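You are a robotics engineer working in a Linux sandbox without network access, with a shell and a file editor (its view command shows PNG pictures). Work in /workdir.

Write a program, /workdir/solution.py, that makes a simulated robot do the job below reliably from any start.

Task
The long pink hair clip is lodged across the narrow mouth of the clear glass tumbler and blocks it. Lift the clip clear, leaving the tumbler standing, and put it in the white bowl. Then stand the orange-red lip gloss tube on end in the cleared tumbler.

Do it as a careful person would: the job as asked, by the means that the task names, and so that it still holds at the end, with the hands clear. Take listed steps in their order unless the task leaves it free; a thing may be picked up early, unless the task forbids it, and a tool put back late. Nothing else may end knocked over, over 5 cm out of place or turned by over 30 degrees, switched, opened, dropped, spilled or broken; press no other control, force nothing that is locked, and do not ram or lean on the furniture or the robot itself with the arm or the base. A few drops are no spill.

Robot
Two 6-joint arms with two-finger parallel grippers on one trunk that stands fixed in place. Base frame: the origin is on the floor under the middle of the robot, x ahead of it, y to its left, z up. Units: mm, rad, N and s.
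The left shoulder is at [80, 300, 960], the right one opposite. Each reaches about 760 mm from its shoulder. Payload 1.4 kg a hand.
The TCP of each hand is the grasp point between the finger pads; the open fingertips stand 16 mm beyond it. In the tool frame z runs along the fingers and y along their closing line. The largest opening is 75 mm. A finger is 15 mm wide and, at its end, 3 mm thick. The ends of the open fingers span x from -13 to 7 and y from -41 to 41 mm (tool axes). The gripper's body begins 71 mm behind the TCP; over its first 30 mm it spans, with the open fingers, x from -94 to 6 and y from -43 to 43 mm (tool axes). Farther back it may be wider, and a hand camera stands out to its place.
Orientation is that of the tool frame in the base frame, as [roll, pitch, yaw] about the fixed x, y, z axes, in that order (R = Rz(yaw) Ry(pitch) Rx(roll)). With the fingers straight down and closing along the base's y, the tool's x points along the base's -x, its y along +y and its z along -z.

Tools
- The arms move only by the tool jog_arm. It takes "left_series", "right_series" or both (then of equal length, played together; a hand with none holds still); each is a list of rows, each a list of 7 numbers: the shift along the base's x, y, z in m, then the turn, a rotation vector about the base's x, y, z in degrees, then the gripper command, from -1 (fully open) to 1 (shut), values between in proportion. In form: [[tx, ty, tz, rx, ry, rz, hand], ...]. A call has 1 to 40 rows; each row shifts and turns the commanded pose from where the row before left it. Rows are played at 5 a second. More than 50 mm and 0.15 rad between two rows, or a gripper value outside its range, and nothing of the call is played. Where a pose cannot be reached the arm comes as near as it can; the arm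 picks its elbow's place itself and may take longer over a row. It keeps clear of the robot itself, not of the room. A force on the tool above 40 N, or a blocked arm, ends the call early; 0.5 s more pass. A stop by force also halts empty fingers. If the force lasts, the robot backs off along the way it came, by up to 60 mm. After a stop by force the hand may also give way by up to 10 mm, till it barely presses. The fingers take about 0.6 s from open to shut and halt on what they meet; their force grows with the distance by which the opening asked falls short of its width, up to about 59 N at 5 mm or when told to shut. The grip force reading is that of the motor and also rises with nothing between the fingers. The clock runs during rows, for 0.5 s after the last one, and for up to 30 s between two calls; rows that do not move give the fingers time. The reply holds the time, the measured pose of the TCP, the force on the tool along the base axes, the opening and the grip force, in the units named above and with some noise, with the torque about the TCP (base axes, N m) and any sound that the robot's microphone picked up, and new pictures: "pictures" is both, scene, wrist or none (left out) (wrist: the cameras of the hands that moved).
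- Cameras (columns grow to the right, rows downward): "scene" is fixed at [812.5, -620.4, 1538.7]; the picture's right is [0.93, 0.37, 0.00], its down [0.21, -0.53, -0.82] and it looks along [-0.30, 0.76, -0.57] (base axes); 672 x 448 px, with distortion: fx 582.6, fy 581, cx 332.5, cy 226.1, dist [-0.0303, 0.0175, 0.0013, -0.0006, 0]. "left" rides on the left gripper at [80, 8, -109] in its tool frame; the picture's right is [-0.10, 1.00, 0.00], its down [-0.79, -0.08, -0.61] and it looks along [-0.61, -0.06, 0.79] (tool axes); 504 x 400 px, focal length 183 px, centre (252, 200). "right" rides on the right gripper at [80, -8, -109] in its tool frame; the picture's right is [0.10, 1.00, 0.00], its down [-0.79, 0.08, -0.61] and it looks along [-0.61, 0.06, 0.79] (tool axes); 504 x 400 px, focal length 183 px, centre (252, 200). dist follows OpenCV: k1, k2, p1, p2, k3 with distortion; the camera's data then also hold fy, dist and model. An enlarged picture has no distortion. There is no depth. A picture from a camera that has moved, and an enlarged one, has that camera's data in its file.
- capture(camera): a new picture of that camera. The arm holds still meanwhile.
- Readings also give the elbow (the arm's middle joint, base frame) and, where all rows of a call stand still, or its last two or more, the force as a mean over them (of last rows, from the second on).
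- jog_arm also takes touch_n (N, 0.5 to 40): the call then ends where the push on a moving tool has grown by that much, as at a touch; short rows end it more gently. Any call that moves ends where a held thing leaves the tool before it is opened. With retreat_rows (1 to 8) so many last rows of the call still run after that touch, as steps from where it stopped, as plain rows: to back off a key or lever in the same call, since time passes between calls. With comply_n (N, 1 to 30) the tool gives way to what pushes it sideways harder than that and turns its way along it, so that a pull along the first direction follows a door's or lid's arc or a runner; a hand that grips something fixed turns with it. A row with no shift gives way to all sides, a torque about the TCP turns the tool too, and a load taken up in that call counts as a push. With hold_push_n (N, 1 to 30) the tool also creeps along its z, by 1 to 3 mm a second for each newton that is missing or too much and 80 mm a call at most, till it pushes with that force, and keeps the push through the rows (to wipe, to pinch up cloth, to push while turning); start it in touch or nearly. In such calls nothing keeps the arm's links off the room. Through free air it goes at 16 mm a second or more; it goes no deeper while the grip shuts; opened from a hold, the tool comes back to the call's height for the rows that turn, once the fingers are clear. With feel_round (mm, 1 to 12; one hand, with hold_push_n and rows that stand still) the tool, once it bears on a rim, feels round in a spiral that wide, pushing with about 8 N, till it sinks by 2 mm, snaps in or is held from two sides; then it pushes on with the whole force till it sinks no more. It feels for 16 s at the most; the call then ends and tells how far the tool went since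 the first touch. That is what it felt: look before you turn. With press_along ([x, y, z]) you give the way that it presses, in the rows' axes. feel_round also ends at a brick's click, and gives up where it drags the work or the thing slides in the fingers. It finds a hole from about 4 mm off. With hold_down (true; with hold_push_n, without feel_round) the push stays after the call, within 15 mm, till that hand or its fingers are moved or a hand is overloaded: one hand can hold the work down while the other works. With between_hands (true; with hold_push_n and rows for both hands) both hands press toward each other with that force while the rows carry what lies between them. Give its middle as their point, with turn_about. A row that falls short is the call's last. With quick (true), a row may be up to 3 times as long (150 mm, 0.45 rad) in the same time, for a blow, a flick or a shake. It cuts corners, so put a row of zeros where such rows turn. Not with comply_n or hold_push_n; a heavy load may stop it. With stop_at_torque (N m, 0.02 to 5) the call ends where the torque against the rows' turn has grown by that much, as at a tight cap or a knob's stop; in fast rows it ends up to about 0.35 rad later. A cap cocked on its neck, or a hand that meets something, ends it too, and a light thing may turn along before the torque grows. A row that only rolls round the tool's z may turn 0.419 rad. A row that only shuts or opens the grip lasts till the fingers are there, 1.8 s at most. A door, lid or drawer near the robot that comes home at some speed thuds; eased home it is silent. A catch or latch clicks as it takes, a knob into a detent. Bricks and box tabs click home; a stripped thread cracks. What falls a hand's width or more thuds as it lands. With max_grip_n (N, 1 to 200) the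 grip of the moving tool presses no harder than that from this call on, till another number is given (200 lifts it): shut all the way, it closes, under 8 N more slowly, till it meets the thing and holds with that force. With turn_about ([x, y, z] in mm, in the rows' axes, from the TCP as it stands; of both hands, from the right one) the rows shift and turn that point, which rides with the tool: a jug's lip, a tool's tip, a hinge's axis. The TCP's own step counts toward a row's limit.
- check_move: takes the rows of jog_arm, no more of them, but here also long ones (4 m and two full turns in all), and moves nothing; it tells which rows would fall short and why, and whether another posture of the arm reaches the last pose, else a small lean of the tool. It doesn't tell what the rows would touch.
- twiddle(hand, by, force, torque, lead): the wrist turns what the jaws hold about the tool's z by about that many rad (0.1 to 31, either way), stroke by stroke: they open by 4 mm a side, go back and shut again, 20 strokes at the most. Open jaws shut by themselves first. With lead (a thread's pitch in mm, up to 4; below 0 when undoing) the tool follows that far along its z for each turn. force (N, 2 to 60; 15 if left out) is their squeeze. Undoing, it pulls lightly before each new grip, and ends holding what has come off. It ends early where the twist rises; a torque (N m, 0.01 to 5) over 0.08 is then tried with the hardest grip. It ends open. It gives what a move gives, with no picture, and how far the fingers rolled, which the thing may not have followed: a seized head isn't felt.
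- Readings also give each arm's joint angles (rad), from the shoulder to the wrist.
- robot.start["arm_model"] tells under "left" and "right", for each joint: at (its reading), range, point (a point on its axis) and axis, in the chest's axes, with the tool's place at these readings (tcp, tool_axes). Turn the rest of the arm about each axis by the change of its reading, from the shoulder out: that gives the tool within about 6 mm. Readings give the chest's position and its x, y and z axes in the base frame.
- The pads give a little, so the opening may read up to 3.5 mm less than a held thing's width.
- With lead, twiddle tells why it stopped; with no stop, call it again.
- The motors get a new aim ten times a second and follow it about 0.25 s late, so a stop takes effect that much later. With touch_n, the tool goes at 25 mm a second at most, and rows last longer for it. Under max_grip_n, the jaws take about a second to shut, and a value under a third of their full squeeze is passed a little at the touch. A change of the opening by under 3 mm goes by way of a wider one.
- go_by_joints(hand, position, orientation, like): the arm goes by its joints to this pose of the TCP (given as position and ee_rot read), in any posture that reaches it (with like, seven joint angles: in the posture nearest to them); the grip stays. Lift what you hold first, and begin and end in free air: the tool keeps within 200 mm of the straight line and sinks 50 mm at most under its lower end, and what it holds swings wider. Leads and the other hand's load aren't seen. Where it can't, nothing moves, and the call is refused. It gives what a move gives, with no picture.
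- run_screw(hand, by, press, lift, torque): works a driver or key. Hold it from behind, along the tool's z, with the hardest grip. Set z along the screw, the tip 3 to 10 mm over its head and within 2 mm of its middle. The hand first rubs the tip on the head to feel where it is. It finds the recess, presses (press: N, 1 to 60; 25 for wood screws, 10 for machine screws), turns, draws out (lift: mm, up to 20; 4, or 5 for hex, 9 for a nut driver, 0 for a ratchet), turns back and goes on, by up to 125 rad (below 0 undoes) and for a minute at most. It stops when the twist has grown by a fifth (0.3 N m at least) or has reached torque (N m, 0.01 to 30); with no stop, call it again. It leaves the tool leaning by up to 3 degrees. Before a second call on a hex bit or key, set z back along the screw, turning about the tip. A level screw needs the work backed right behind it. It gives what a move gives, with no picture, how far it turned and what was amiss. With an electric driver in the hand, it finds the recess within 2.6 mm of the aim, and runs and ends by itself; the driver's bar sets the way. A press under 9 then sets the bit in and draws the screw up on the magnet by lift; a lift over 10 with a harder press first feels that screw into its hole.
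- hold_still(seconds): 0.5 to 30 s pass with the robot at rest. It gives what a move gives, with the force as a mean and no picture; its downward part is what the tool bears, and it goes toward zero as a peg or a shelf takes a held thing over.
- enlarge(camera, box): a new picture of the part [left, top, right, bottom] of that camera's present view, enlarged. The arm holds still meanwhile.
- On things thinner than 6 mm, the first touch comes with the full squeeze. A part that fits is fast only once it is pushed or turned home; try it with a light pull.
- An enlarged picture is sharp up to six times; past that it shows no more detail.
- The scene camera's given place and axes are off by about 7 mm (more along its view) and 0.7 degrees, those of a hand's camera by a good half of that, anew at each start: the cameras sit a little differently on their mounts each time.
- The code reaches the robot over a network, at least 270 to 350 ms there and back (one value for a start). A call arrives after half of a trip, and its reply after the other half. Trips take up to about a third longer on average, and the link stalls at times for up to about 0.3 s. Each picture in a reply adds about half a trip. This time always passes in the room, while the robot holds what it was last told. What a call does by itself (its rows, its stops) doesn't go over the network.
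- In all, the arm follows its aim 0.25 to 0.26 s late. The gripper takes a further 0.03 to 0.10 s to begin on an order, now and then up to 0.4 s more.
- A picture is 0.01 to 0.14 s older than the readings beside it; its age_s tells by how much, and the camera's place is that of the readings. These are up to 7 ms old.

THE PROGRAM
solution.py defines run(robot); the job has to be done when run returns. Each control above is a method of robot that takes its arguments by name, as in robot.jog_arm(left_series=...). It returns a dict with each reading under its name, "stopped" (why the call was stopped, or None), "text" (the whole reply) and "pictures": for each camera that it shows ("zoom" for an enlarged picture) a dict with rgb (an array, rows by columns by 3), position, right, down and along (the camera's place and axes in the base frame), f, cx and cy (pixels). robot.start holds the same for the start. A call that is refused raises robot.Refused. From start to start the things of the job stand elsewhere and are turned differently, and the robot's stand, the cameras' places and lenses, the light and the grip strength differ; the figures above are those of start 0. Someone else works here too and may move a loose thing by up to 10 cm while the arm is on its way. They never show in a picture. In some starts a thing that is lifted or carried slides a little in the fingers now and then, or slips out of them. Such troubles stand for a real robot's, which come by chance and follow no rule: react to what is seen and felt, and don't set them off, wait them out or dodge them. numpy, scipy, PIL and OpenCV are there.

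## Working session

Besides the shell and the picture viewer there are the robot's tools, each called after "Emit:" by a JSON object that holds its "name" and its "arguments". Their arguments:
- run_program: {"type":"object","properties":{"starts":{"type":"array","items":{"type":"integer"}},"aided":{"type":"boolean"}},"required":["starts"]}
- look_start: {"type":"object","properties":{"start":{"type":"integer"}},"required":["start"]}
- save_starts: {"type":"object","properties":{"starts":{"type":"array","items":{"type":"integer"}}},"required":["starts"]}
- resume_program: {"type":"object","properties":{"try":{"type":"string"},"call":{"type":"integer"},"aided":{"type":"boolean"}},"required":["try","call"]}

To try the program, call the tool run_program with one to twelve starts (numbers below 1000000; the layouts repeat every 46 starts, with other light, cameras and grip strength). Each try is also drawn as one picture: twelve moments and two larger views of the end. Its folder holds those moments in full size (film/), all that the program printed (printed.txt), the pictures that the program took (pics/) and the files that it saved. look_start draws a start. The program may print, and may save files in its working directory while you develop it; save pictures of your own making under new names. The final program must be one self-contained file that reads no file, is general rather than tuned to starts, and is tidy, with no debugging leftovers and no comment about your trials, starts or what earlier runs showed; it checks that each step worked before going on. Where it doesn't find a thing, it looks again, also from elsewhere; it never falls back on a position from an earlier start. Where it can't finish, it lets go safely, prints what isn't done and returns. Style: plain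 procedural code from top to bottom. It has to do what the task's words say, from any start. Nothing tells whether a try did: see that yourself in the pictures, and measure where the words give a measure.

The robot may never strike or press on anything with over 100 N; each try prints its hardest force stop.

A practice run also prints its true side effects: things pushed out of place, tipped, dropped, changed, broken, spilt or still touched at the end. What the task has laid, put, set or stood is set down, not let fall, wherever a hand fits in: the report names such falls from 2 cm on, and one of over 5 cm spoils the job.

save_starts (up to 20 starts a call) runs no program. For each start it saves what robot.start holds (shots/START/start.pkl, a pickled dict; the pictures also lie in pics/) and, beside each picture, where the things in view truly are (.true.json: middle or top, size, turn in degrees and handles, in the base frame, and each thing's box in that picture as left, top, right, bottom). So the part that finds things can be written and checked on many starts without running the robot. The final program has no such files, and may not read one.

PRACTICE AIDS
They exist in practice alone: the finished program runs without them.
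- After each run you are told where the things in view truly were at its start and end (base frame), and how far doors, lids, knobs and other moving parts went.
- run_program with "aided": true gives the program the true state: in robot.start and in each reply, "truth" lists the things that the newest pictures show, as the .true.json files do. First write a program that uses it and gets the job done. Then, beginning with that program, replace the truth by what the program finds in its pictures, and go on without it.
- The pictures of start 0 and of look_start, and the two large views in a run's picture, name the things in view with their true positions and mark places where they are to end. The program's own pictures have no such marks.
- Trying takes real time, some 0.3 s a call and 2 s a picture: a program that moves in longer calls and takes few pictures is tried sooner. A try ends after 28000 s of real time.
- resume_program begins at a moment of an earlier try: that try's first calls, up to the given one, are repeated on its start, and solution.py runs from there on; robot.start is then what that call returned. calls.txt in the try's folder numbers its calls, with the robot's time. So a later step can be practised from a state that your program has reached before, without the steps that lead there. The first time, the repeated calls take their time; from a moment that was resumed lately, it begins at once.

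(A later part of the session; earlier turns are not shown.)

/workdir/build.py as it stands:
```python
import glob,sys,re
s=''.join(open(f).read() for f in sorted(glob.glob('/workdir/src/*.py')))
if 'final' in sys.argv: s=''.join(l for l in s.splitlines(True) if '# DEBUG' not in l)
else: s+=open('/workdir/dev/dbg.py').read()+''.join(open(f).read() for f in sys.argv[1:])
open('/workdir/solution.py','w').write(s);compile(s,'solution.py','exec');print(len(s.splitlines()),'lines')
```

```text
start 475: the program ran to its end; ended at 165 s after 104 calls; force stops 0; side effects: none; picture: runs/027_start475/film.png
truly, at the start (base frame, mm): banana hair clip middle [600.0, 301.0, 922.0], turned 152.0 degrees; mixing dish middle [783.0, 192.0, 843.0], turned 24.0 degrees; lip gloss tube middle [740.0, -20.0, 850.0], turned -180.0 degrees; tumbler middle [602.0, 305.0, 866.0], turned 152.0 degrees; banana hair clip clasp middle [597.0, 305.0, 932.0], turned to -0.0 degrees (shut 0.0, open 100.0); fitness watch middle [705.0, -175.0, 829.0], turned -120.0 degrees; charging puck middle [703.0, -178.0, 823.0], turned 180.0 degrees; shallow vanity drawer middle [704.0, -244.0, 687.0], slid to 0.0 (shut 0.0, open 330.0); end vanity drawer middle [703.0, 392.0, 687.0], slid to 0.0 (shut 0.0, open 330.0); watch cord middle [791.0, -234.0, 877.0]; soap bar middle [795.0, -376.0, 834.0], turned -72.0 degrees; blush case lid middle [826.0, -235.0, 868.0], turned to -0.0 degrees (shut 0.0, open 110.0); blush case middle [826.0, -235.0, 853.0], turned -80.0 degrees; balm tin lid middle [828.0, -234.0, 838.0], turned -120.0 degrees; balm tin middle [828.0, -234.0, 830.0], turned -120.0 degrees; lip gloss tube cap middle [740.0, -20.0, 890.0], turned -180.0 degrees
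truly, at the end (base frame, mm): banana hair clip middle [768.0, 189.0, 857.0], turned 97.0 degrees; mixing dish middle [783.0, 192.0, 843.0], turned 24.0 degrees; lip gloss tube middle [599.0, 307.0, 862.0], turned -173.0 degrees; tumbler middle [602.0, 305.0, 866.0], turned 152.0 degrees; lip gloss tube cap middle [599.0, 307.0, 902.0], turned -173.0 degrees; dark hair ribbon middle [287.0, 705.0, 1053.0], its own corners [[266.0, 689.0, 927.0], [301.0, 691.0, 925.0], [304.0, 732.0, 938.0], [271.0, 718.0, 935.0]], 12% lying open; fitness watch middle [705.0, -175.0, 829.0], turned -120.0 degrees; washcloth middle [142.0, -592.0, 825.0], its own corners [[290.0, -535.0, 823.0], [10.0, -510.0, 823.0], [8.0, -516.0, 829.0], [287.0, -540.0, 829.0]], 53% lying open; charging puck middle [703.0, -178.0, 823.0], turned 180.0 degrees; tiger hair ribbon middle [218.0, 695.0, 1094.0], its own corners [[181.0, 696.0, 1012.0], [243.0, 686.0, 1006.0], [246.0, 687.0, 1022.0], [190.0, 726.0, 1020.0]], 13% lying open; black hair ribbon middle [303.0, 589.0, 1326.0], its own corners [[267.0, 593.0, 1215.0], [310.0, 587.0, 1208.0], [333.0, 595.0, 1233.0], [285.0, 587.0, 1226.0]], 7% lying open; floral hair ribbon middle [231.0, 587.0, 1316.0], its own corners [[189.0, 593.0, 1187.0], [253.0, 574.0, 1179.0], [274.0, 595.0, 1225.0], [203.0, 584.0, 1215.0]], 7% lying open
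truly, parts that move: banana hair clip clasp turns from 0 (shut) to 100 (open) degrees: -0 at the start, -0 to -0 on the way, -0 at the end; shallow vanity drawer slides from 0 (shut) to 330 (open) mm: 0 at the start, 0 to 0 on the way, 0 at the end; end vanity drawer slides from 0 (shut) to 330 (open) mm: 0 at the start, 0 to 0 on the way, 0 at the end; blush case lid turns from 0 (shut) to 110 (open) degrees: -0 at the start, -0 to -0 on the way, -0 at the end
The hair clip lies in the bowl and the lip gloss tube stands in the tumbler.

start 464: the program ran to its end; ended at 167 s after 104 calls; force stops 0; side effects: none; picture: runs/027_start464/film.png
truly, at the start (base frame, mm): banana hair clip middle [611.0, 337.0, 922.0], turned -142.0 degrees; mixing dish middle [758.0, 95.0, 843.0], turned -170.0 degrees; lip gloss tube middle [690.0, -70.0, 850.0], turned -180.0 degrees; tumbler middle [608.0, 341.0, 866.0], turned -142.0 degrees; banana hair clip clasp middle [606.0, 336.0, 932.0], turned to -0.0 degrees (shut 0.0, open 100.0); fitness watch middle [655.0, -225.0, 829.0], turned -120.0 degrees; charging puck middle [653.0, -228.0, 823.0], turned 180.0 degrees; shallow vanity drawer middle [654.0, -294.0, 687.0], slid to 0.0 (shut 0.0, open 330.0); end vanity drawer middle [653.0, 342.0, 687.0], slid to 0.0 (shut 0.0, open 330.0); watch cord middle [741.0, -284.0, 877.0]; lip gloss tube cap middle [690.0, -70.0, 890.0], turned -180.0 degrees; blush case lid middle [776.0, -285.0, 868.0], turned to -0.0 degrees (shut 0.0, open 110.0); blush case middle [776.0, -285.0, 853.0], turned -80.0 degrees; balm tin lid middle [778.0, -284.0, 838.0], turned -120.0 degrees; balm tin middle [778.0, -284.0, 830.0], turned -120.0 degrees; dark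 hair ribbon middle [237.0, 655.0, 1053.0], its own corners [[216.0, 639.0, 927.0], [251.0, 641.0, 925.0], [254.0, 682.0, 938.0], [221.0, 668.0, 935.0]], 12% lying open
truly, at the end (base frame, mm): banana hair clip middle [748.0, 99.0, 856.0], turned -109.0 degrees; mixing dish middle [758.0, 97.0, 843.0], turned -166.0 degrees; lip gloss tube middle [614.0, 346.0, 862.0], turned 177.0 degrees; tumbler middle [608.0, 341.0, 866.0], turned -142.0 degrees; lip gloss tube cap middle [614.0, 346.0, 902.0], turned 177.0 degrees; fitness watch middle [655.0, -225.0, 829.0], turned -120.0 degrees; charging puck middle [653.0, -228.0, 823.0], turned 180.0 degrees; dark hair ribbon middle [237.0, 655.0, 1053.0], its own corners [[216.0, 639.0, 927.0], [251.0, 641.0, 925.0], [254.0, 682.0, 938.0], [221.0, 668.0, 935.0]], 12% lying open; tiger hair ribbon middle [168.0, 645.0, 1094.0], its own corners [[131.0, 646.0, 1012.0], [193.0, 636.0, 1006.0], [196.0, 637.0, 1022.0], [140.0, 676.0, 1020.0]], 13% lying open; cat figurine middle [372.0, 698.0, 1152.0], turned 0.0 degrees; watch cord middle [741.0, -284.0, 877.0]; black hair ribbon middle [253.0, 539.0, 1326.0], its own corners [[217.0, 543.0, 1215.0], [260.0, 537.0, 1208.0], [283.0, 545.0, 1233.0], [235.0, 537.0, 1226.0]], 7% lying open; pillar candle middle [322.0, 706.0, 1171.0], turned -180.0 degrees; floral hair ribbon middle [181.0, 537.0, 1316.0], its own corners [[139.0, 543.0, 1187.0], [203.0, 524.0, 1179.0], [224.0, 545.0, 1225.0], [153.0, 534.0, 1215.0]], 7% lying open; sheep figurine middle [515.0, 699.0, 1137.0], turned 0.0 degrees; pillar candle middle [274.0, 707.0, 1171.0], turned 180.0 degrees
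truly, parts that move: banana hair clip clasp turns from 0 (shut) to 100 (open) degrees: -0 at the start, -0 to -0 on the way, -0 at the end; shallow vanity drawer slides from 0 (shut) to 330 (open) mm: 0 at the start, 0 to 0 on the way, 0 at the end; end vanity drawer slides from 0 (shut) to 330 (open) mm: 0 at the start, 0 to 0 on the way, 0 at the end; blush case lid turns from 0 (shut) to 110 (open) degrees: -0 at the start, -0 to -0 on the way, -0 at the end
The hair clip lies in the bowl and the lip gloss tube stands in the tumbler.

start 461: the program ran to its end; ended at 269 s after 159 calls; force stops 0; side effects: none; picture: runs/027_start461/film.png
truly, at the start (base frame, mm): banana hair clip middle [631.0, 295.0, 922.0], turned 48.0 degrees; mixing dish middle [735.0, 55.0, 843.0], turned -166.0 degrees; lip gloss tube middle [690.0, -120.0, 850.0], turned -180.0 degrees; tumbler middle [635.0, 292.0, 866.0], turned 48.0 degrees; banana hair clip clasp middle [636.0, 297.0, 932.0], turned to -0.0 degrees (shut 0.0, open 100.0); fitness watch middle [655.0, -275.0, 829.0], turned -120.0 degrees; charging puck middle [653.0, -278.0, 823.0], turned 180.0 degrees; end vanity drawer middle [653.0, 292.0, 687.0], slid to 0.0 (shut 0.0, open 330.0); shallow vanity drawer middle [654.0, -344.0, 687.0], slid to 0.0 (shut 0.0, open 330.0); lip gloss tube cap middle [690.0, -120.0, 890.0], turned -180.0 degrees; watch cord middle [741.0, -334.0, 877.0]; blush case lid middle [776.0, -335.0, 868.0], turned to -0.0 degrees (shut 0.0, open 110.0); blush case middle [776.0, -335.0, 853.0], turned -80.0 degrees; balm tin lid middle [778.0, -334.0, 838.0], turned -120.0 degrees; balm tin middle [778.0, -334.0, 830.0], turned -120.0 degrees; soap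 bar middle [745.0, -476.0, 834.0], turned -72.0 degrees
truly, at the end (base frame, mm): banana hair clip middle [745.0, 54.0, 856.0], turned 88.0 degrees; mixing dish middle [735.0, 55.0, 843.0], turned -165.0 degrees; lip gloss tube middle [635.0, 293.0, 862.0], turned -74.0 degrees; tumbler middle [635.0, 292.0, 866.0], turned 48.0 degrees; lip gloss tube cap middle [635.0, 293.0, 902.0], turned -74.0 degrees; fitness watch middle [655.0, -275.0, 829.0], turned -120.0 degrees; watch cord middle [741.0, -334.0, 877.0]; end vanity drawer middle [653.0, 292.0, 687.0], slid to 0.0 (shut 0.0, open 330.0); blush case lid middle [776.0, -335.0, 868.0], turned to -0.0 degrees (shut 0.0, open 110.0); shallow vanity drawer middle [654.0, -344.0, 687.0], slid to 0.0 (shut 0.0, open 330.0); blush case middle [776.0, -335.0, 853.0], turned -80.0 degrees; balm tin lid middle [778.0, -334.0, 838.0], turned -120.0 degrees; soap bar middle [745.0, -476.0, 834.0], turned -72.0 degrees; balm tin middle [778.0, -334.0, 830.0], turned -120.0 degrees
truly, parts that move: banana hair clip clasp turns from 0 (shut) to 100 (open) degrees: -0 at the start, -0 to -0 on the way, -0 at the end; end vanity drawer slides from 0 (shut) to 330 (open) mm: 0 at the start, 0 to 0 on the way, 0 at the end; shallow vanity drawer slides from 0 (shut) to 330 (open) mm: 0 at the start, 0 to 0 on the way, 0 at the end; blush case lid turns from 0 (shut) to 110 (open) degrees: -0 at the start, -0 to -0 on the way, -0 at the end
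The hair clip lies in the bowl and the lip gloss tube stands in the tumbler.

start 492: the program ran to its end; ended at 249 s after 158 calls; force stops 0; side effects: none; picture: runs/027_start492/film.png
truly, at the start (base frame, mm): banana hair clip middle [739.0, 134.0, 922.0], turned 147.0 degrees; mixing dish middle [572.0, 80.0, 843.0], turned -100.0 degrees; lip gloss tube middle [740.0, -70.0, 850.0], turned -180.0 degrees; tumbler middle [742.0, 138.0, 866.0], turned 147.0 degrees; fitness watch middle [705.0, -225.0, 829.0], turned -120.0 degrees; charging puck middle [703.0, -228.0, 823.0], turned 180.0 degrees; shallow vanity drawer middle [704.0, -294.0, 687.0], slid to 0.0 (shut 0.0, open 330.0); end vanity drawer middle [703.0, 342.0, 687.0], slid to 0.0 (shut 0.0, open 330.0); banana hair clip clasp middle [737.0, 139.0, 932.0], turned to -0.0 degrees (shut 0.0, open 100.0); watch cord middle [791.0, -284.0, 877.0]; dark hair ribbon middle [287.0, 655.0, 1053.0], its own corners [[266.0, 639.0, 927.0], [301.0, 641.0, 925.0], [304.0, 682.0, 938.0], [271.0, 668.0, 935.0]], 12% lying open; lip gloss tube cap middle [740.0, -70.0, 890.0], turned -180.0 degrees; soap bar middle [795.0, -426.0, 834.0], turned -72.0 degrees; blush case lid middle [826.0, -285.0, 868.0], turned to -0.0 degrees (shut 0.0, open 110.0); blush case middle [826.0, -285.0, 853.0], turned -80.0 degrees; balm tin lid middle [828.0, -284.0, 838.0], turned -120.0 degrees
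truly, at the end (base frame, mm): banana hair clip middle [566.0, 88.0, 856.0], turned 41.0 degrees; mixing dish middle [572.0, 80.0, 843.0], turned -100.0 degrees; lip gloss tube middle [739.0, 137.0, 862.0], turned 150.0 degrees; tumbler middle [742.0, 138.0, 866.0], turned 147.0 degrees; banana hair clip clasp middle [574.0, 86.0, 863.0], turned to -0.0 degrees (shut 0.0, open 100.0); dark hair ribbon middle [287.0, 655.0, 1053.0], its own corners [[266.0, 639.0, 927.0], [301.0, 641.0, 925.0], [304.0, 682.0, 938.0], [271.0, 668.0, 935.0]], 12% lying open; fitness watch middle [705.0, -225.0, 829.0], turned -120.0 degrees; charging puck middle [703.0, -228.0, 823.0], turned 180.0 degrees; cat figurine middle [422.0, 698.0, 1152.0], turned 0.0 degrees; pillar candle middle [372.0, 706.0, 1171.0], turned -180.0 degrees; lip gloss tube cap middle [739.0, 137.0, 902.0], turned 150.0 degrees; pillar candle middle [324.0, 707.0, 1171.0], turned 180.0 degrees; rose hair ribbon middle [153.0, 540.0, 1301.0], its own corners [[107.0, 545.0, 1154.0], [168.0, 534.0, 1144.0], [200.0, 558.0, 1205.0], [136.0, 537.0, 1188.0]], 7% lying open; washcloth middle [142.0, -642.0, 825.0], its own corners [[290.0, -585.0, 823.0], [10.0, -560.0, 823.0], [8.0, -566.0, 829.0], [287.0, -590.0, 829.0]], 53% lying open; toadstool figurine middle [488.0, 721.0, 1167.0], turned 0.0 degrees
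truly, parts that move: shallow vanity drawer slides from 0 (shut) to 330 (open) mm: 0 at the start, 0 to 0 on the way, 0 at the end; end vanity drawer slides from 0 (shut) to 330 (open) mm: 0 at the start, 0 to 0 on the way, 0 at the end; banana hair clip clasp turns from 0 (shut) to 100 (open) degrees: -0 at the start, -0 to -0 on the way, -0 at the end; blush case lid turns from 0 (shut) to 110 (open) degrees: -0 at the start, -0 to -0 on the way, -0 at the end; hair oil bottle pump slides from 0 (shut) to 12 (open) mm: -0 at the start, -0 to -0 on the way, -0 at the end
The hair clip lies in the bowl and the lip gloss tube stands in the tumbler.

start 484: the program ran to its end; ended at 219 s after 136 calls; force stops 0; side effects: none; picture: runs/027_start484/film.png
truly, at the start (base frame, mm): banana hair clip middle [717.0, 229.0, 922.0], turned -162.0 degrees; mixing dish middle [569.0, 26.0, 843.0], turned 158.0 degrees; lip gloss tube middle [690.0, -120.0, 850.0], turned -180.0 degrees; tumbler middle [715.0, 234.0, 866.0], turned -162.0 degrees; fitness watch middle [655.0, -275.0, 829.0], turned -120.0 degrees; charging puck middle [653.0, -278.0, 823.0], turned 180.0 degrees; end vanity drawer middle [653.0, 292.0, 687.0], slid to 0.0 (shut 0.0, open 330.0); banana hair clip clasp middle [711.0, 230.0, 932.0], turned to -0.0 degrees (shut 0.0, open 100.0); shallow vanity drawer middle [654.0, -344.0, 687.0], slid to 0.0 (shut 0.0, open 330.0); lip gloss tube cap middle [690.0, -120.0, 890.0], turned -180.0 degrees; watch cord middle [741.0, -334.0, 877.0]; blush case lid middle [776.0, -335.0, 868.0], turned to -0.0 degrees (shut 0.0, open 110.0); blush case middle [776.0, -335.0, 853.0], turned -80.0 degrees; balm tin lid middle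 [778.0, -334.0, 838.0], turned -120.0 degrees; balm tin middle [778.0, -334.0, 830.0], turned -120.0 degrees; soap bar middle [745.0, -476.0, 834.0], turned -72.0 degrees
truly, at the end (base frame, mm): banana hair clip middle [579.0, 33.0, 856.0], turned -72.0 degrees; mixing dish middle [569.0, 29.0, 843.0], turned 156.0 degrees; lip gloss tube middle [716.0, 236.0, 862.0], turned 178.0 degrees; tumbler middle [715.0, 234.0, 866.0], turned -162.0 degrees; fitness watch middle [655.0, -275.0, 829.0], turned -120.0 degrees; charging puck middle [653.0, -278.0, 823.0], turned 180.0 degrees; lip gloss tube cap middle [716.0, 236.0, 902.0], turned 178.0 degrees; banana hair clip clasp middle [573.0, 26.0, 863.0], turned to -0.0 degrees (shut 0.0, open 100.0); watch cord middle [741.0, -334.0, 877.0]; end vanity drawer middle [653.0, 292.0, 687.0], slid to 0.0 (shut 0.0, open 330.0); blush case lid middle [776.0, -335.0, 868.0], turned to -0.0 degrees (shut 0.0, open 110.0); shallow vanity drawer middle [654.0, -344.0, 687.0], slid to 0.0 (shut 0.0, open 330.0); blush case middle [776.0, -335.0, 853.0], turned -80.0 degrees; balm tin lid middle [778.0, -334.0, 838.0], turned -120.0 degrees; soap bar middle [745.0, -476.0, 834.0], turned -72.0 degrees; balm tin middle [778.0, -334.0, 830.0], turned -120.0 degrees
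truly, parts that move: end vanity drawer slides from 0 (shut) to 330 (open) mm: 0 at the start, 0 to 0 on the way, 0 at the end; banana hair clip clasp turns from 0 (shut) to 100 (open) degrees: -0 at the start, -0 to -0 on the way, -0 at the end; shallow vanity drawer slides from 0 (shut) to 330 (open) mm: 0 at the start, 0 to 0 on the way, 0 at the end; blush case lid turns from 0 (shut) to 110 (open) degrees: -0 at the start, -0 to -0 on the way, -0 at the end
The left arm was stopped: stopped in row 2 (left hand): the held thing left the tool; the commanded pose is now the measured one
The tube has slipped out of the fingers.
The hair clip lies in the bowl and the lip gloss tube stands in the tumbler.
```

```bash
cd /workdir && cp -r src src_027 && cp solution.py solution_027.py && python3 build.py; sed -n 25,45p runs/027_start476/calls.txt | tr '\n' ';'; ls runs/027_start476/pics/*.png | xargs -n1 basename | tr '\n' ' '
```

```text
1886 lines
25 94.3 s jog_arm;26 94.8 s enlarge;27 97.2 s jog_arm;28 98.3 s jog_arm;29 99.4 s jog_arm;30 100.5 s jog_arm;31 102.2 s jog_arm;32 104.2 s jog_arm;33 105.5 s jog_arm;34 106.9 s jog_arm;35 107.2 s enlarge;36 111.3 s jog_arm;37 112.6 s jog_arm;38 113.8 s jog_arm;39 115.2 s jog_arm;40 116.3 s jog_arm;41 118.6 s jog_arm;42 122.3 s jog_arm;43 122.7 s enlarge;44 123.5 s enlarge;45 126.1 s jog_arm;000_left.png 000_right.png 000_scene.png 004_scene.png 005_zoom.png 006_scene.png 007_zoom.png 008_scene.png 009_zoom.png 010_zoom.png 011_scene.png 014_zoom.png 016_zoom.png 019_zoom.png 020_zoom.png 021_scene.png 024_zoom.png 031_zoom.png 042_zoom.png 052_zoom.png 053_zoom.png 056_zoom.png 057_left.png 058_zoom.png 061_zoom.png 062_scene.png 065_zoom.png 067_zoom.png 068_zoom.png 069_zoom.png 070_scene.png 
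```

Emit:
{"name": "run_program", "arguments": {"starts": [476], "aided": true}}

```text
start 476: the program ran to its end; ended at 201 s after 64 calls; force stops 0; side effects: hair clip was dropped, not set down; banana hair clip was let fall 14 cm into its place; picture: runs/028_start476/film.png
truly, at the start (base frame, mm): banana hair clip middle [775.0, 112.0, 922.0], turned -173.0 degrees; mixing dish middle [702.0, -17.0, 843.0], turned -81.0 degrees; lip gloss tube middle [740.0, -120.0, 850.0], turned -180.0 degrees; tumbler middle [774.0, 117.0, 866.0], turned -173.0 degrees; fitness watch middle [705.0, -275.0, 829.0], turned -120.0 degrees; end vanity drawer middle [703.0, 292.0, 687.0], slid to 0.0 (shut 0.0, open 330.0); dark hair ribbon middle [287.0, 605.0, 1053.0], its own corners [[266.0, 589.0, 927.0], [301.0, 591.0, 925.0], [304.0, 632.0, 938.0], [271.0, 618.0, 935.0]], 12% lying open; shallow vanity drawer middle [704.0, -344.0, 687.0], slid to 0.0 (shut 0.0, open 330.0); lip gloss tube cap middle [740.0, -120.0, 890.0], turned -180.0 degrees; watch cord middle [791.0, -334.0, 877.0]; tiger hair ribbon middle [218.0, 595.0, 1094.0], its own corners [[181.0, 596.0, 1012.0], [243.0, 586.0, 1006.0], [246.0, 587.0, 1022.0], [190.0, 626.0, 1020.0]], 13% lying open; banana hair clip clasp middle [770.0, 114.0, 932.0], turned to -0.0 degrees (shut 0.0, open 100.0); blush case lid middle [826.0, -335.0, 868.0], turned to -0.0 degrees (shut 0.0, open 110.0); blush case middle [826.0, -335.0, 853.0], turned -80.0 degrees; balm tin lid middle [828.0, -334.0, 838.0], turned -120.0 degrees; cat figurine middle [422.0, 648.0, 1152.0], turned 0.0 degrees
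truly, at the end (base frame, mm): banana hair clip middle [902.0, -59.0, 831.0], turned -19.0 degrees; mixing dish middle [702.0, -17.0, 843.0], turned -81.0 degrees; lip gloss tube middle [740.0, -120.0, 850.0], turned -180.0 degrees; tumbler middle [774.0, 117.0, 866.0], turned -172.0 degrees; dark hair ribbon middle [287.0, 605.0, 1053.0], its own corners [[266.0, 589.0, 927.0], [301.0, 591.0, 925.0], [304.0, 632.0, 938.0], [271.0, 618.0, 935.0]], 12% lying open; tiger hair ribbon middle [218.0, 595.0, 1094.0], its own corners [[181.0, 596.0, 1012.0], [243.0, 586.0, 1006.0], [246.0, 587.0, 1022.0], [190.0, 626.0, 1020.0]], 13% lying open; cat figurine middle [422.0, 648.0, 1152.0], turned 0.0 degrees; black hair ribbon middle [303.0, 489.0, 1326.0], its own corners [[267.0, 493.0, 1215.0], [310.0, 487.0, 1208.0], [333.0, 495.0, 1233.0], [285.0, 487.0, 1226.0]], 7% lying open; pillar candle middle [372.0, 656.0, 1171.0], turned -180.0 degrees; fitness watch middle [705.0, -275.0, 829.0], turned -120.0 degrees; pillar candle middle [324.0, 657.0, 1171.0], turned 180.0 degrees; charging puck middle [703.0, -278.0, 823.0], turned 180.0 degrees; floral hair ribbon middle [231.0, 487.0, 1316.0], its own corners [[189.0, 493.0, 1187.0], [253.0, 474.0, 1179.0], [274.0, 495.0, 1225.0], [203.0, 484.0, 1215.0]], 7% lying open; toadstool figurine middle [488.0, 671.0, 1167.0], turned 0.0 degrees; sheep figurine middle [565.0, 649.0, 1137.0], turned 0.0 degrees; rose hair ribbon middle [153.0, 490.0, 1301.0], its own corners [[107.0, 495.0, 1154.0], [168.0, 484.0, 1144.0], [200.0, 508.0, 1205.0], [136.0, 487.0, 1188.0]], 7% lying open
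truly, parts that move: end vanity drawer slides from 0 (shut) to 330 (open) mm: 0 at the start, 0 to 0 on the way, 0 at the end; shallow vanity drawer slides from 0 (shut) to 330 (open) mm: 0 at the start, 0 to 0 on the way, 0 at the end; banana hair clip clasp turns from 0 (shut) to 100 (open) degrees: -0 at the start, -0 to -0 on the way, -0 at the end; blush case lid turns from 0 (shut) to 110 (open) degrees: -0 at the start, -0 to -0 on the way, -0 at the end; hair oil bottle pump slides from 0 (shut) to 12 (open) mm: -0 at the start, -0 to -0 on the way, -0 at the end
The left arm was stopped: stopped in row 12 (left hand): the held thing left the tool; the commanded pose is now the measured one
The clip has slipped out of the fingers.
Stopping: neither hand can take the clip and reach the bowl with it.
Not done: the hair clip is not in the bowl.
Not done: the lip gloss tube does not stand in the tumbler.
```

```bash
cd /workdir && grep -vE "poor" runs/028_start476/debug.txt | sed -E 's/ +/ /g; s/\[ /[/g' | cut -c1-170 | sed -n 5,34p; for d in runs/0{19,20,21}_start{16,62,108,154,200}; do [ -f $d/debug.txt ] && echo $d && grep -E "before closing|closed|held" $d/debug.txt | sed -E 's/ at \[[^]]*\]//; s/ +/ /g; s/\[ /[/g' | cut -c1-150 | head -4; done
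```

```text
[10 6s] PLAN clip left bowl 32.52 open 48 [10. 0. 21.] tilt 63 side 60 bend 23 | tilt 63 side -25 bend 25 [712. -17. 867.] [25. 31.]
[12 43s] mount left [76.5 6.4 -104.4] 0.90
[14 47s] fit 6 left bowl 0.96 at [696. -22. 843.] lean 0.0 err [-6.3 -5.2 -0.2] true tilt 0 foot 820.0
[16 50s] fit 8 left clip 0.88 at [771. 111. 922.] lean 0.0 err [-4.1 -1.4 -0.4] true tilt 0 foot 912.0 dyaw 2
[17 50s] fit 9 left tumbler 0.41 at [769. 117. 866.] lean 0.0 err [-5.1 -0.2 0.2] true tilt 0 foot 820.0
[18 50s] PLAN clip left bowl 30.07 open 48 [10. 0. 20.] tilt 62 side 59 bend 27 | tilt 64 side 28 bend 24 [713. -25. 862.] [-28. 22.]
[20 84s] fit 11 left clip 0.81 at [772. 111. 923.] lean 0.0 err [-3.4 -1.1 0.9] true tilt 0 foot 912.0 dyaw -1
[22 89s] in [-2. 14.7 -9.9]
[23 91s] in [1.1 2.6 -1. ]
[24 92s] in [-1.9 1.7 0.7]
[25 94s] in [0.5 -0.9 -0.1]
[26 94s] fit 13 left clip 0.93 at [772. 107. 921.] lean 0.0 err [-3.1 -5.2 -1.1] true tilt 0 foot 912.0 dyaw 0
[27 96s] in [0.1 3.6 -0.4]
[28 97s] in [0.2 2.9 0.2]
[29 98s] in [0.1 3.9 0.7]
[30 100s] in [-0.1 3.3 0.5]
[31 100s] before closing 14 at [772. 107. 921.] lean 0.0 err [-2.1 -5.2 -1.1] true tilt 0 foot 912.0 dyaw -1 off goal [2. -0.5 2.6] [-0.1 -1. 0.2]
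[32 102s] closed 35.80 22.20
[37 108s] held 15 0.98 w 35.80 moved [-1.7 0. 1.2] [-1. -1. -1.2] at [775. 104. 976.] lean 3.3 err [0.8 -7. 0.6] true tilt 2 foot 964.0 dyaw -0
[37 108s] release cost 8.67
[42 117s] released 16 at [711. 29. 983.] lean 45.9 err [-191.3 87.6 151.6] true tilt 94 foot 819.0 dyaw -134
[47 125s] fit 17 left bowl 0.96 at [696. -21. 842.] lean 0.0 err [-6.3 -4.2 -0.5] true tilt 0 foot 820.0
[48 125s] pink share left 0.00 at [710. 29. 983.] lean 45.9 err [-192.5 87.9 151.6] true tilt 94 foot 819.0 dyaw -134
[52 128s] fit 23 left clip 0.93 at [901. -60. 831.] lean 95.4 err [-0.9 -0.7 -0.1] true tilt 94 foot 819.0 dyaw -15
[54 133s] fit 25 left clip 1.00 at [898. -61. 831.] lean 96.2 err [-4.1 -1.9 -0.4] true tilt 94 foot 819.0 dyaw -14
[55 133s] PLAN none
[58 163s] mount right [77.8 -12. -102.6] 0.85
[60 168s] fit 27 right bowl 0.99 at [699. -18. 843.] lean 0.0 err [-3.1 -0.7 -0.4] true tilt 0 foot 820.0
[62 172s] fit 29 right clip 0.77 at [892. -66. 833.] lean 91.7 err [-10. -7.4 2.1] true tilt 94 foot 819.0 dyaw -8
[63 172s] PLAN none
runs/019_start16
[25 37s] before closing 14 lean 0.0 err [-4.2 -4.3 1.6] true tilt 0 foot 912.0 dyaw 2 off goal [-0.6 1.1 -0.3] [0. 0.2 -0.3]
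[26 41s] closed 21.60 22.50
[29 44s] held 15 0.34 w 21.20 moved [0. 0. 0.] [0. 0. 0.] lean 12.5 err [-5.7 8.3 -1.7] true tilt 4 foot 942.0 dyaw 14
[31 48s] held 16 0.32 w 21.20 moved [0. 0. 0.] [0. 0. 0.] lean 12.4 err [-5.7 9. -1.5] true tilt 4 foot 942.0 dyaw 14
runs/019_start62
[26 36s] before closing 14 lean 0.0 err [-5.9 -9.1 -0.3] true tilt 0 foot 912.0 dyaw 2 off goal [0.5 0.3 -0.4] [0. 0.1 0.3]
[27 40s] closed 22.20 22.20
[32 46s] held 15 0.38 w 21.30 moved [0. 0. 0.] [0. 0. 0.] lean 11.5 err [-11.4 2.9 2.9] true tilt 5 foot 939.0 dyaw 12
[34 50s] held 16 0.61 w 21.30 moved [-5.6 -2.8 10.6] [5.2 -16.4 -3.7] lean 14.9 err [-2. -6.3 5.9] true tilt 5 foot 939.0 dyaw 7
runs/019_start154
[25 35s] before closing 14 lean 0.0 err [-2.3 -7.3 0.5] true tilt 0 foot 912.0 dyaw 0 off goal [0.3 -0. 0.4] [-0.1 -0.7 0.6]
[26 40s] closed 3.40 23.50
runs/020_start16
[31 75s] before closing 14 lean 0.0 err [-2. -1.3 -1.2] true tilt 0 foot 912.0 dyaw -1 off goal [2.6 -0.4 2.7] [-0.2 -0.8 -0.2]
[32 77s] closed 36.00 22.20
[36 82s] held 15 0.86 w 35.90 moved [-0.4 0.7 0.7] [2. 0. -1.4] lean 3.1 err [-0.2 -2.5 0.1] true tilt 1 foot 943.0 dyaw 0
[40 91s] held 18 0.73 w 35.90 moved [-0.8 0. 2.3] [0.5 0.8 -0.7] lean 67.7 err [1.3 -4.8 0.4] true tilt 65 foot 914.0 dyaw -4
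runs/020_start62
[31 77s] before closing 14 lean 0.0 err [-2.3 -7.1 -2.8] true tilt 0 foot 912.0 dyaw -0 off goal [3.2 -0.9 3.2] [-0.2 -1.2 -0.2]
[32 79s] closed 35.90 22.60
[36 84s] held 15 0.89 w 35.90 moved [0.7 0.5 0.2] [0.8 0.8 -1.4] lean 1.8 err [1.4 -8.2 -0.9] true tilt 0 foot 945.0 dyaw 0
[62 129s] before closing 22 lean 0.0 err [4.5 -4.8 1.1] true tilt 0 foot 820.0 off goal [-0.1 0.5 -0.5] [-0.1 -0.2 0. ]
runs/020_start108
[30 59s] before closing 14 lean 0.0 err [-6.1 -7.5 -1.4] true tilt 0 foot 912.0 dyaw -1 off goal [1.6 -0.4 2. ] [-0.2 -0.6 -0. ]
[31 63s] closed 0.00 30.60
[82 152s] before closing 39 lean 91.6 err [-8.6 -3.2 -1. ] true tilt 88 foot 909.0 dyaw -83 off goal [-2.4 3.9 -5.6] [0.4 1. -0. ]
[83 155s] closed 19.20 22.40
runs/020_start154
[31 72s] before closing 14 lean 0.0 err [-1.8 -8.4 -2.6] true tilt 0 foot 912.0 dyaw -1 off goal [2.2 -0.7 3.2] [-0.2 -0.9 0.1]
[32 74s] closed 35.50 22.80
[36 79s] held 15 1.02 w 35.50 moved [0.3 0.5 -0.6] [-1.5 -1. -1.4] lean 2.1 err [-0.1 -9.1 -0.6] true tilt 1 foot 942.0 dyaw -2
[40 88s] held 18 0.86 w 35.50 moved [0. -0.5 1.4] [1.1 0.4 -0. ] lean 64.7 err [-0.4 -5.9 -1. ] true tilt 62 foot 917.0 dyaw -3
runs/021_start108
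[31 75s] before closing 14 lean 0.0 err [-2.6 -4.7 -2.5] true tilt 1 foot 912.0 dyaw -1 off goal [1.4 -1. 3.4] [-0.1 -0.8 -0.4]
[32 77s] closed 35.90 22.60
[36 82s] held 15 0.87 w 35.90 moved [0. -0.2 -1. ] [1.5 0.4 -2.1] lean 3.0 err [-2.2 -5.2 -0.6] true tilt 1 foot 945.0 dyaw -1
[40 91s] held 18 0.84 w 35.90 moved [-0.3 0.2 0.5] [-0.2 -0.3 -0.7] lean 67.7 err [-3.6 -6.2 -0. ] true tilt 65 foot 917.0 dyaw -3
runs/021_start200
[38 79s] before closing 17 lean 0.0 err [-0.8 -2.8 -1.2] true tilt 0 foot 912.0 dyaw -0 off goal [1.5 -0.2 2.1] [-0. -0.3 -0. ]
[39 82s] closed 35.70 21.60
[43 86s] held 18 0.86 w 35.70 moved [0.1 1.1 0.8] [0.3 0.3 -1.8] lean 1.6 err [2.6 -3.1 0.6] true tilt 0 foot 946.0 dyaw 0
[47 95s] held 20 0.82 w 35.60 moved [-0.7 0.9 1.3] [-1.4 -0.3 -1.7] lean 67.8 err [-0.3 -4.5 1. ] true tilt 64 foot 897.0 dyaw -3
```

```bash
cd /workdir && python3 build.py final && cmp solution.py solution_027.py && echo same
```

```text
1796 lines
same
```

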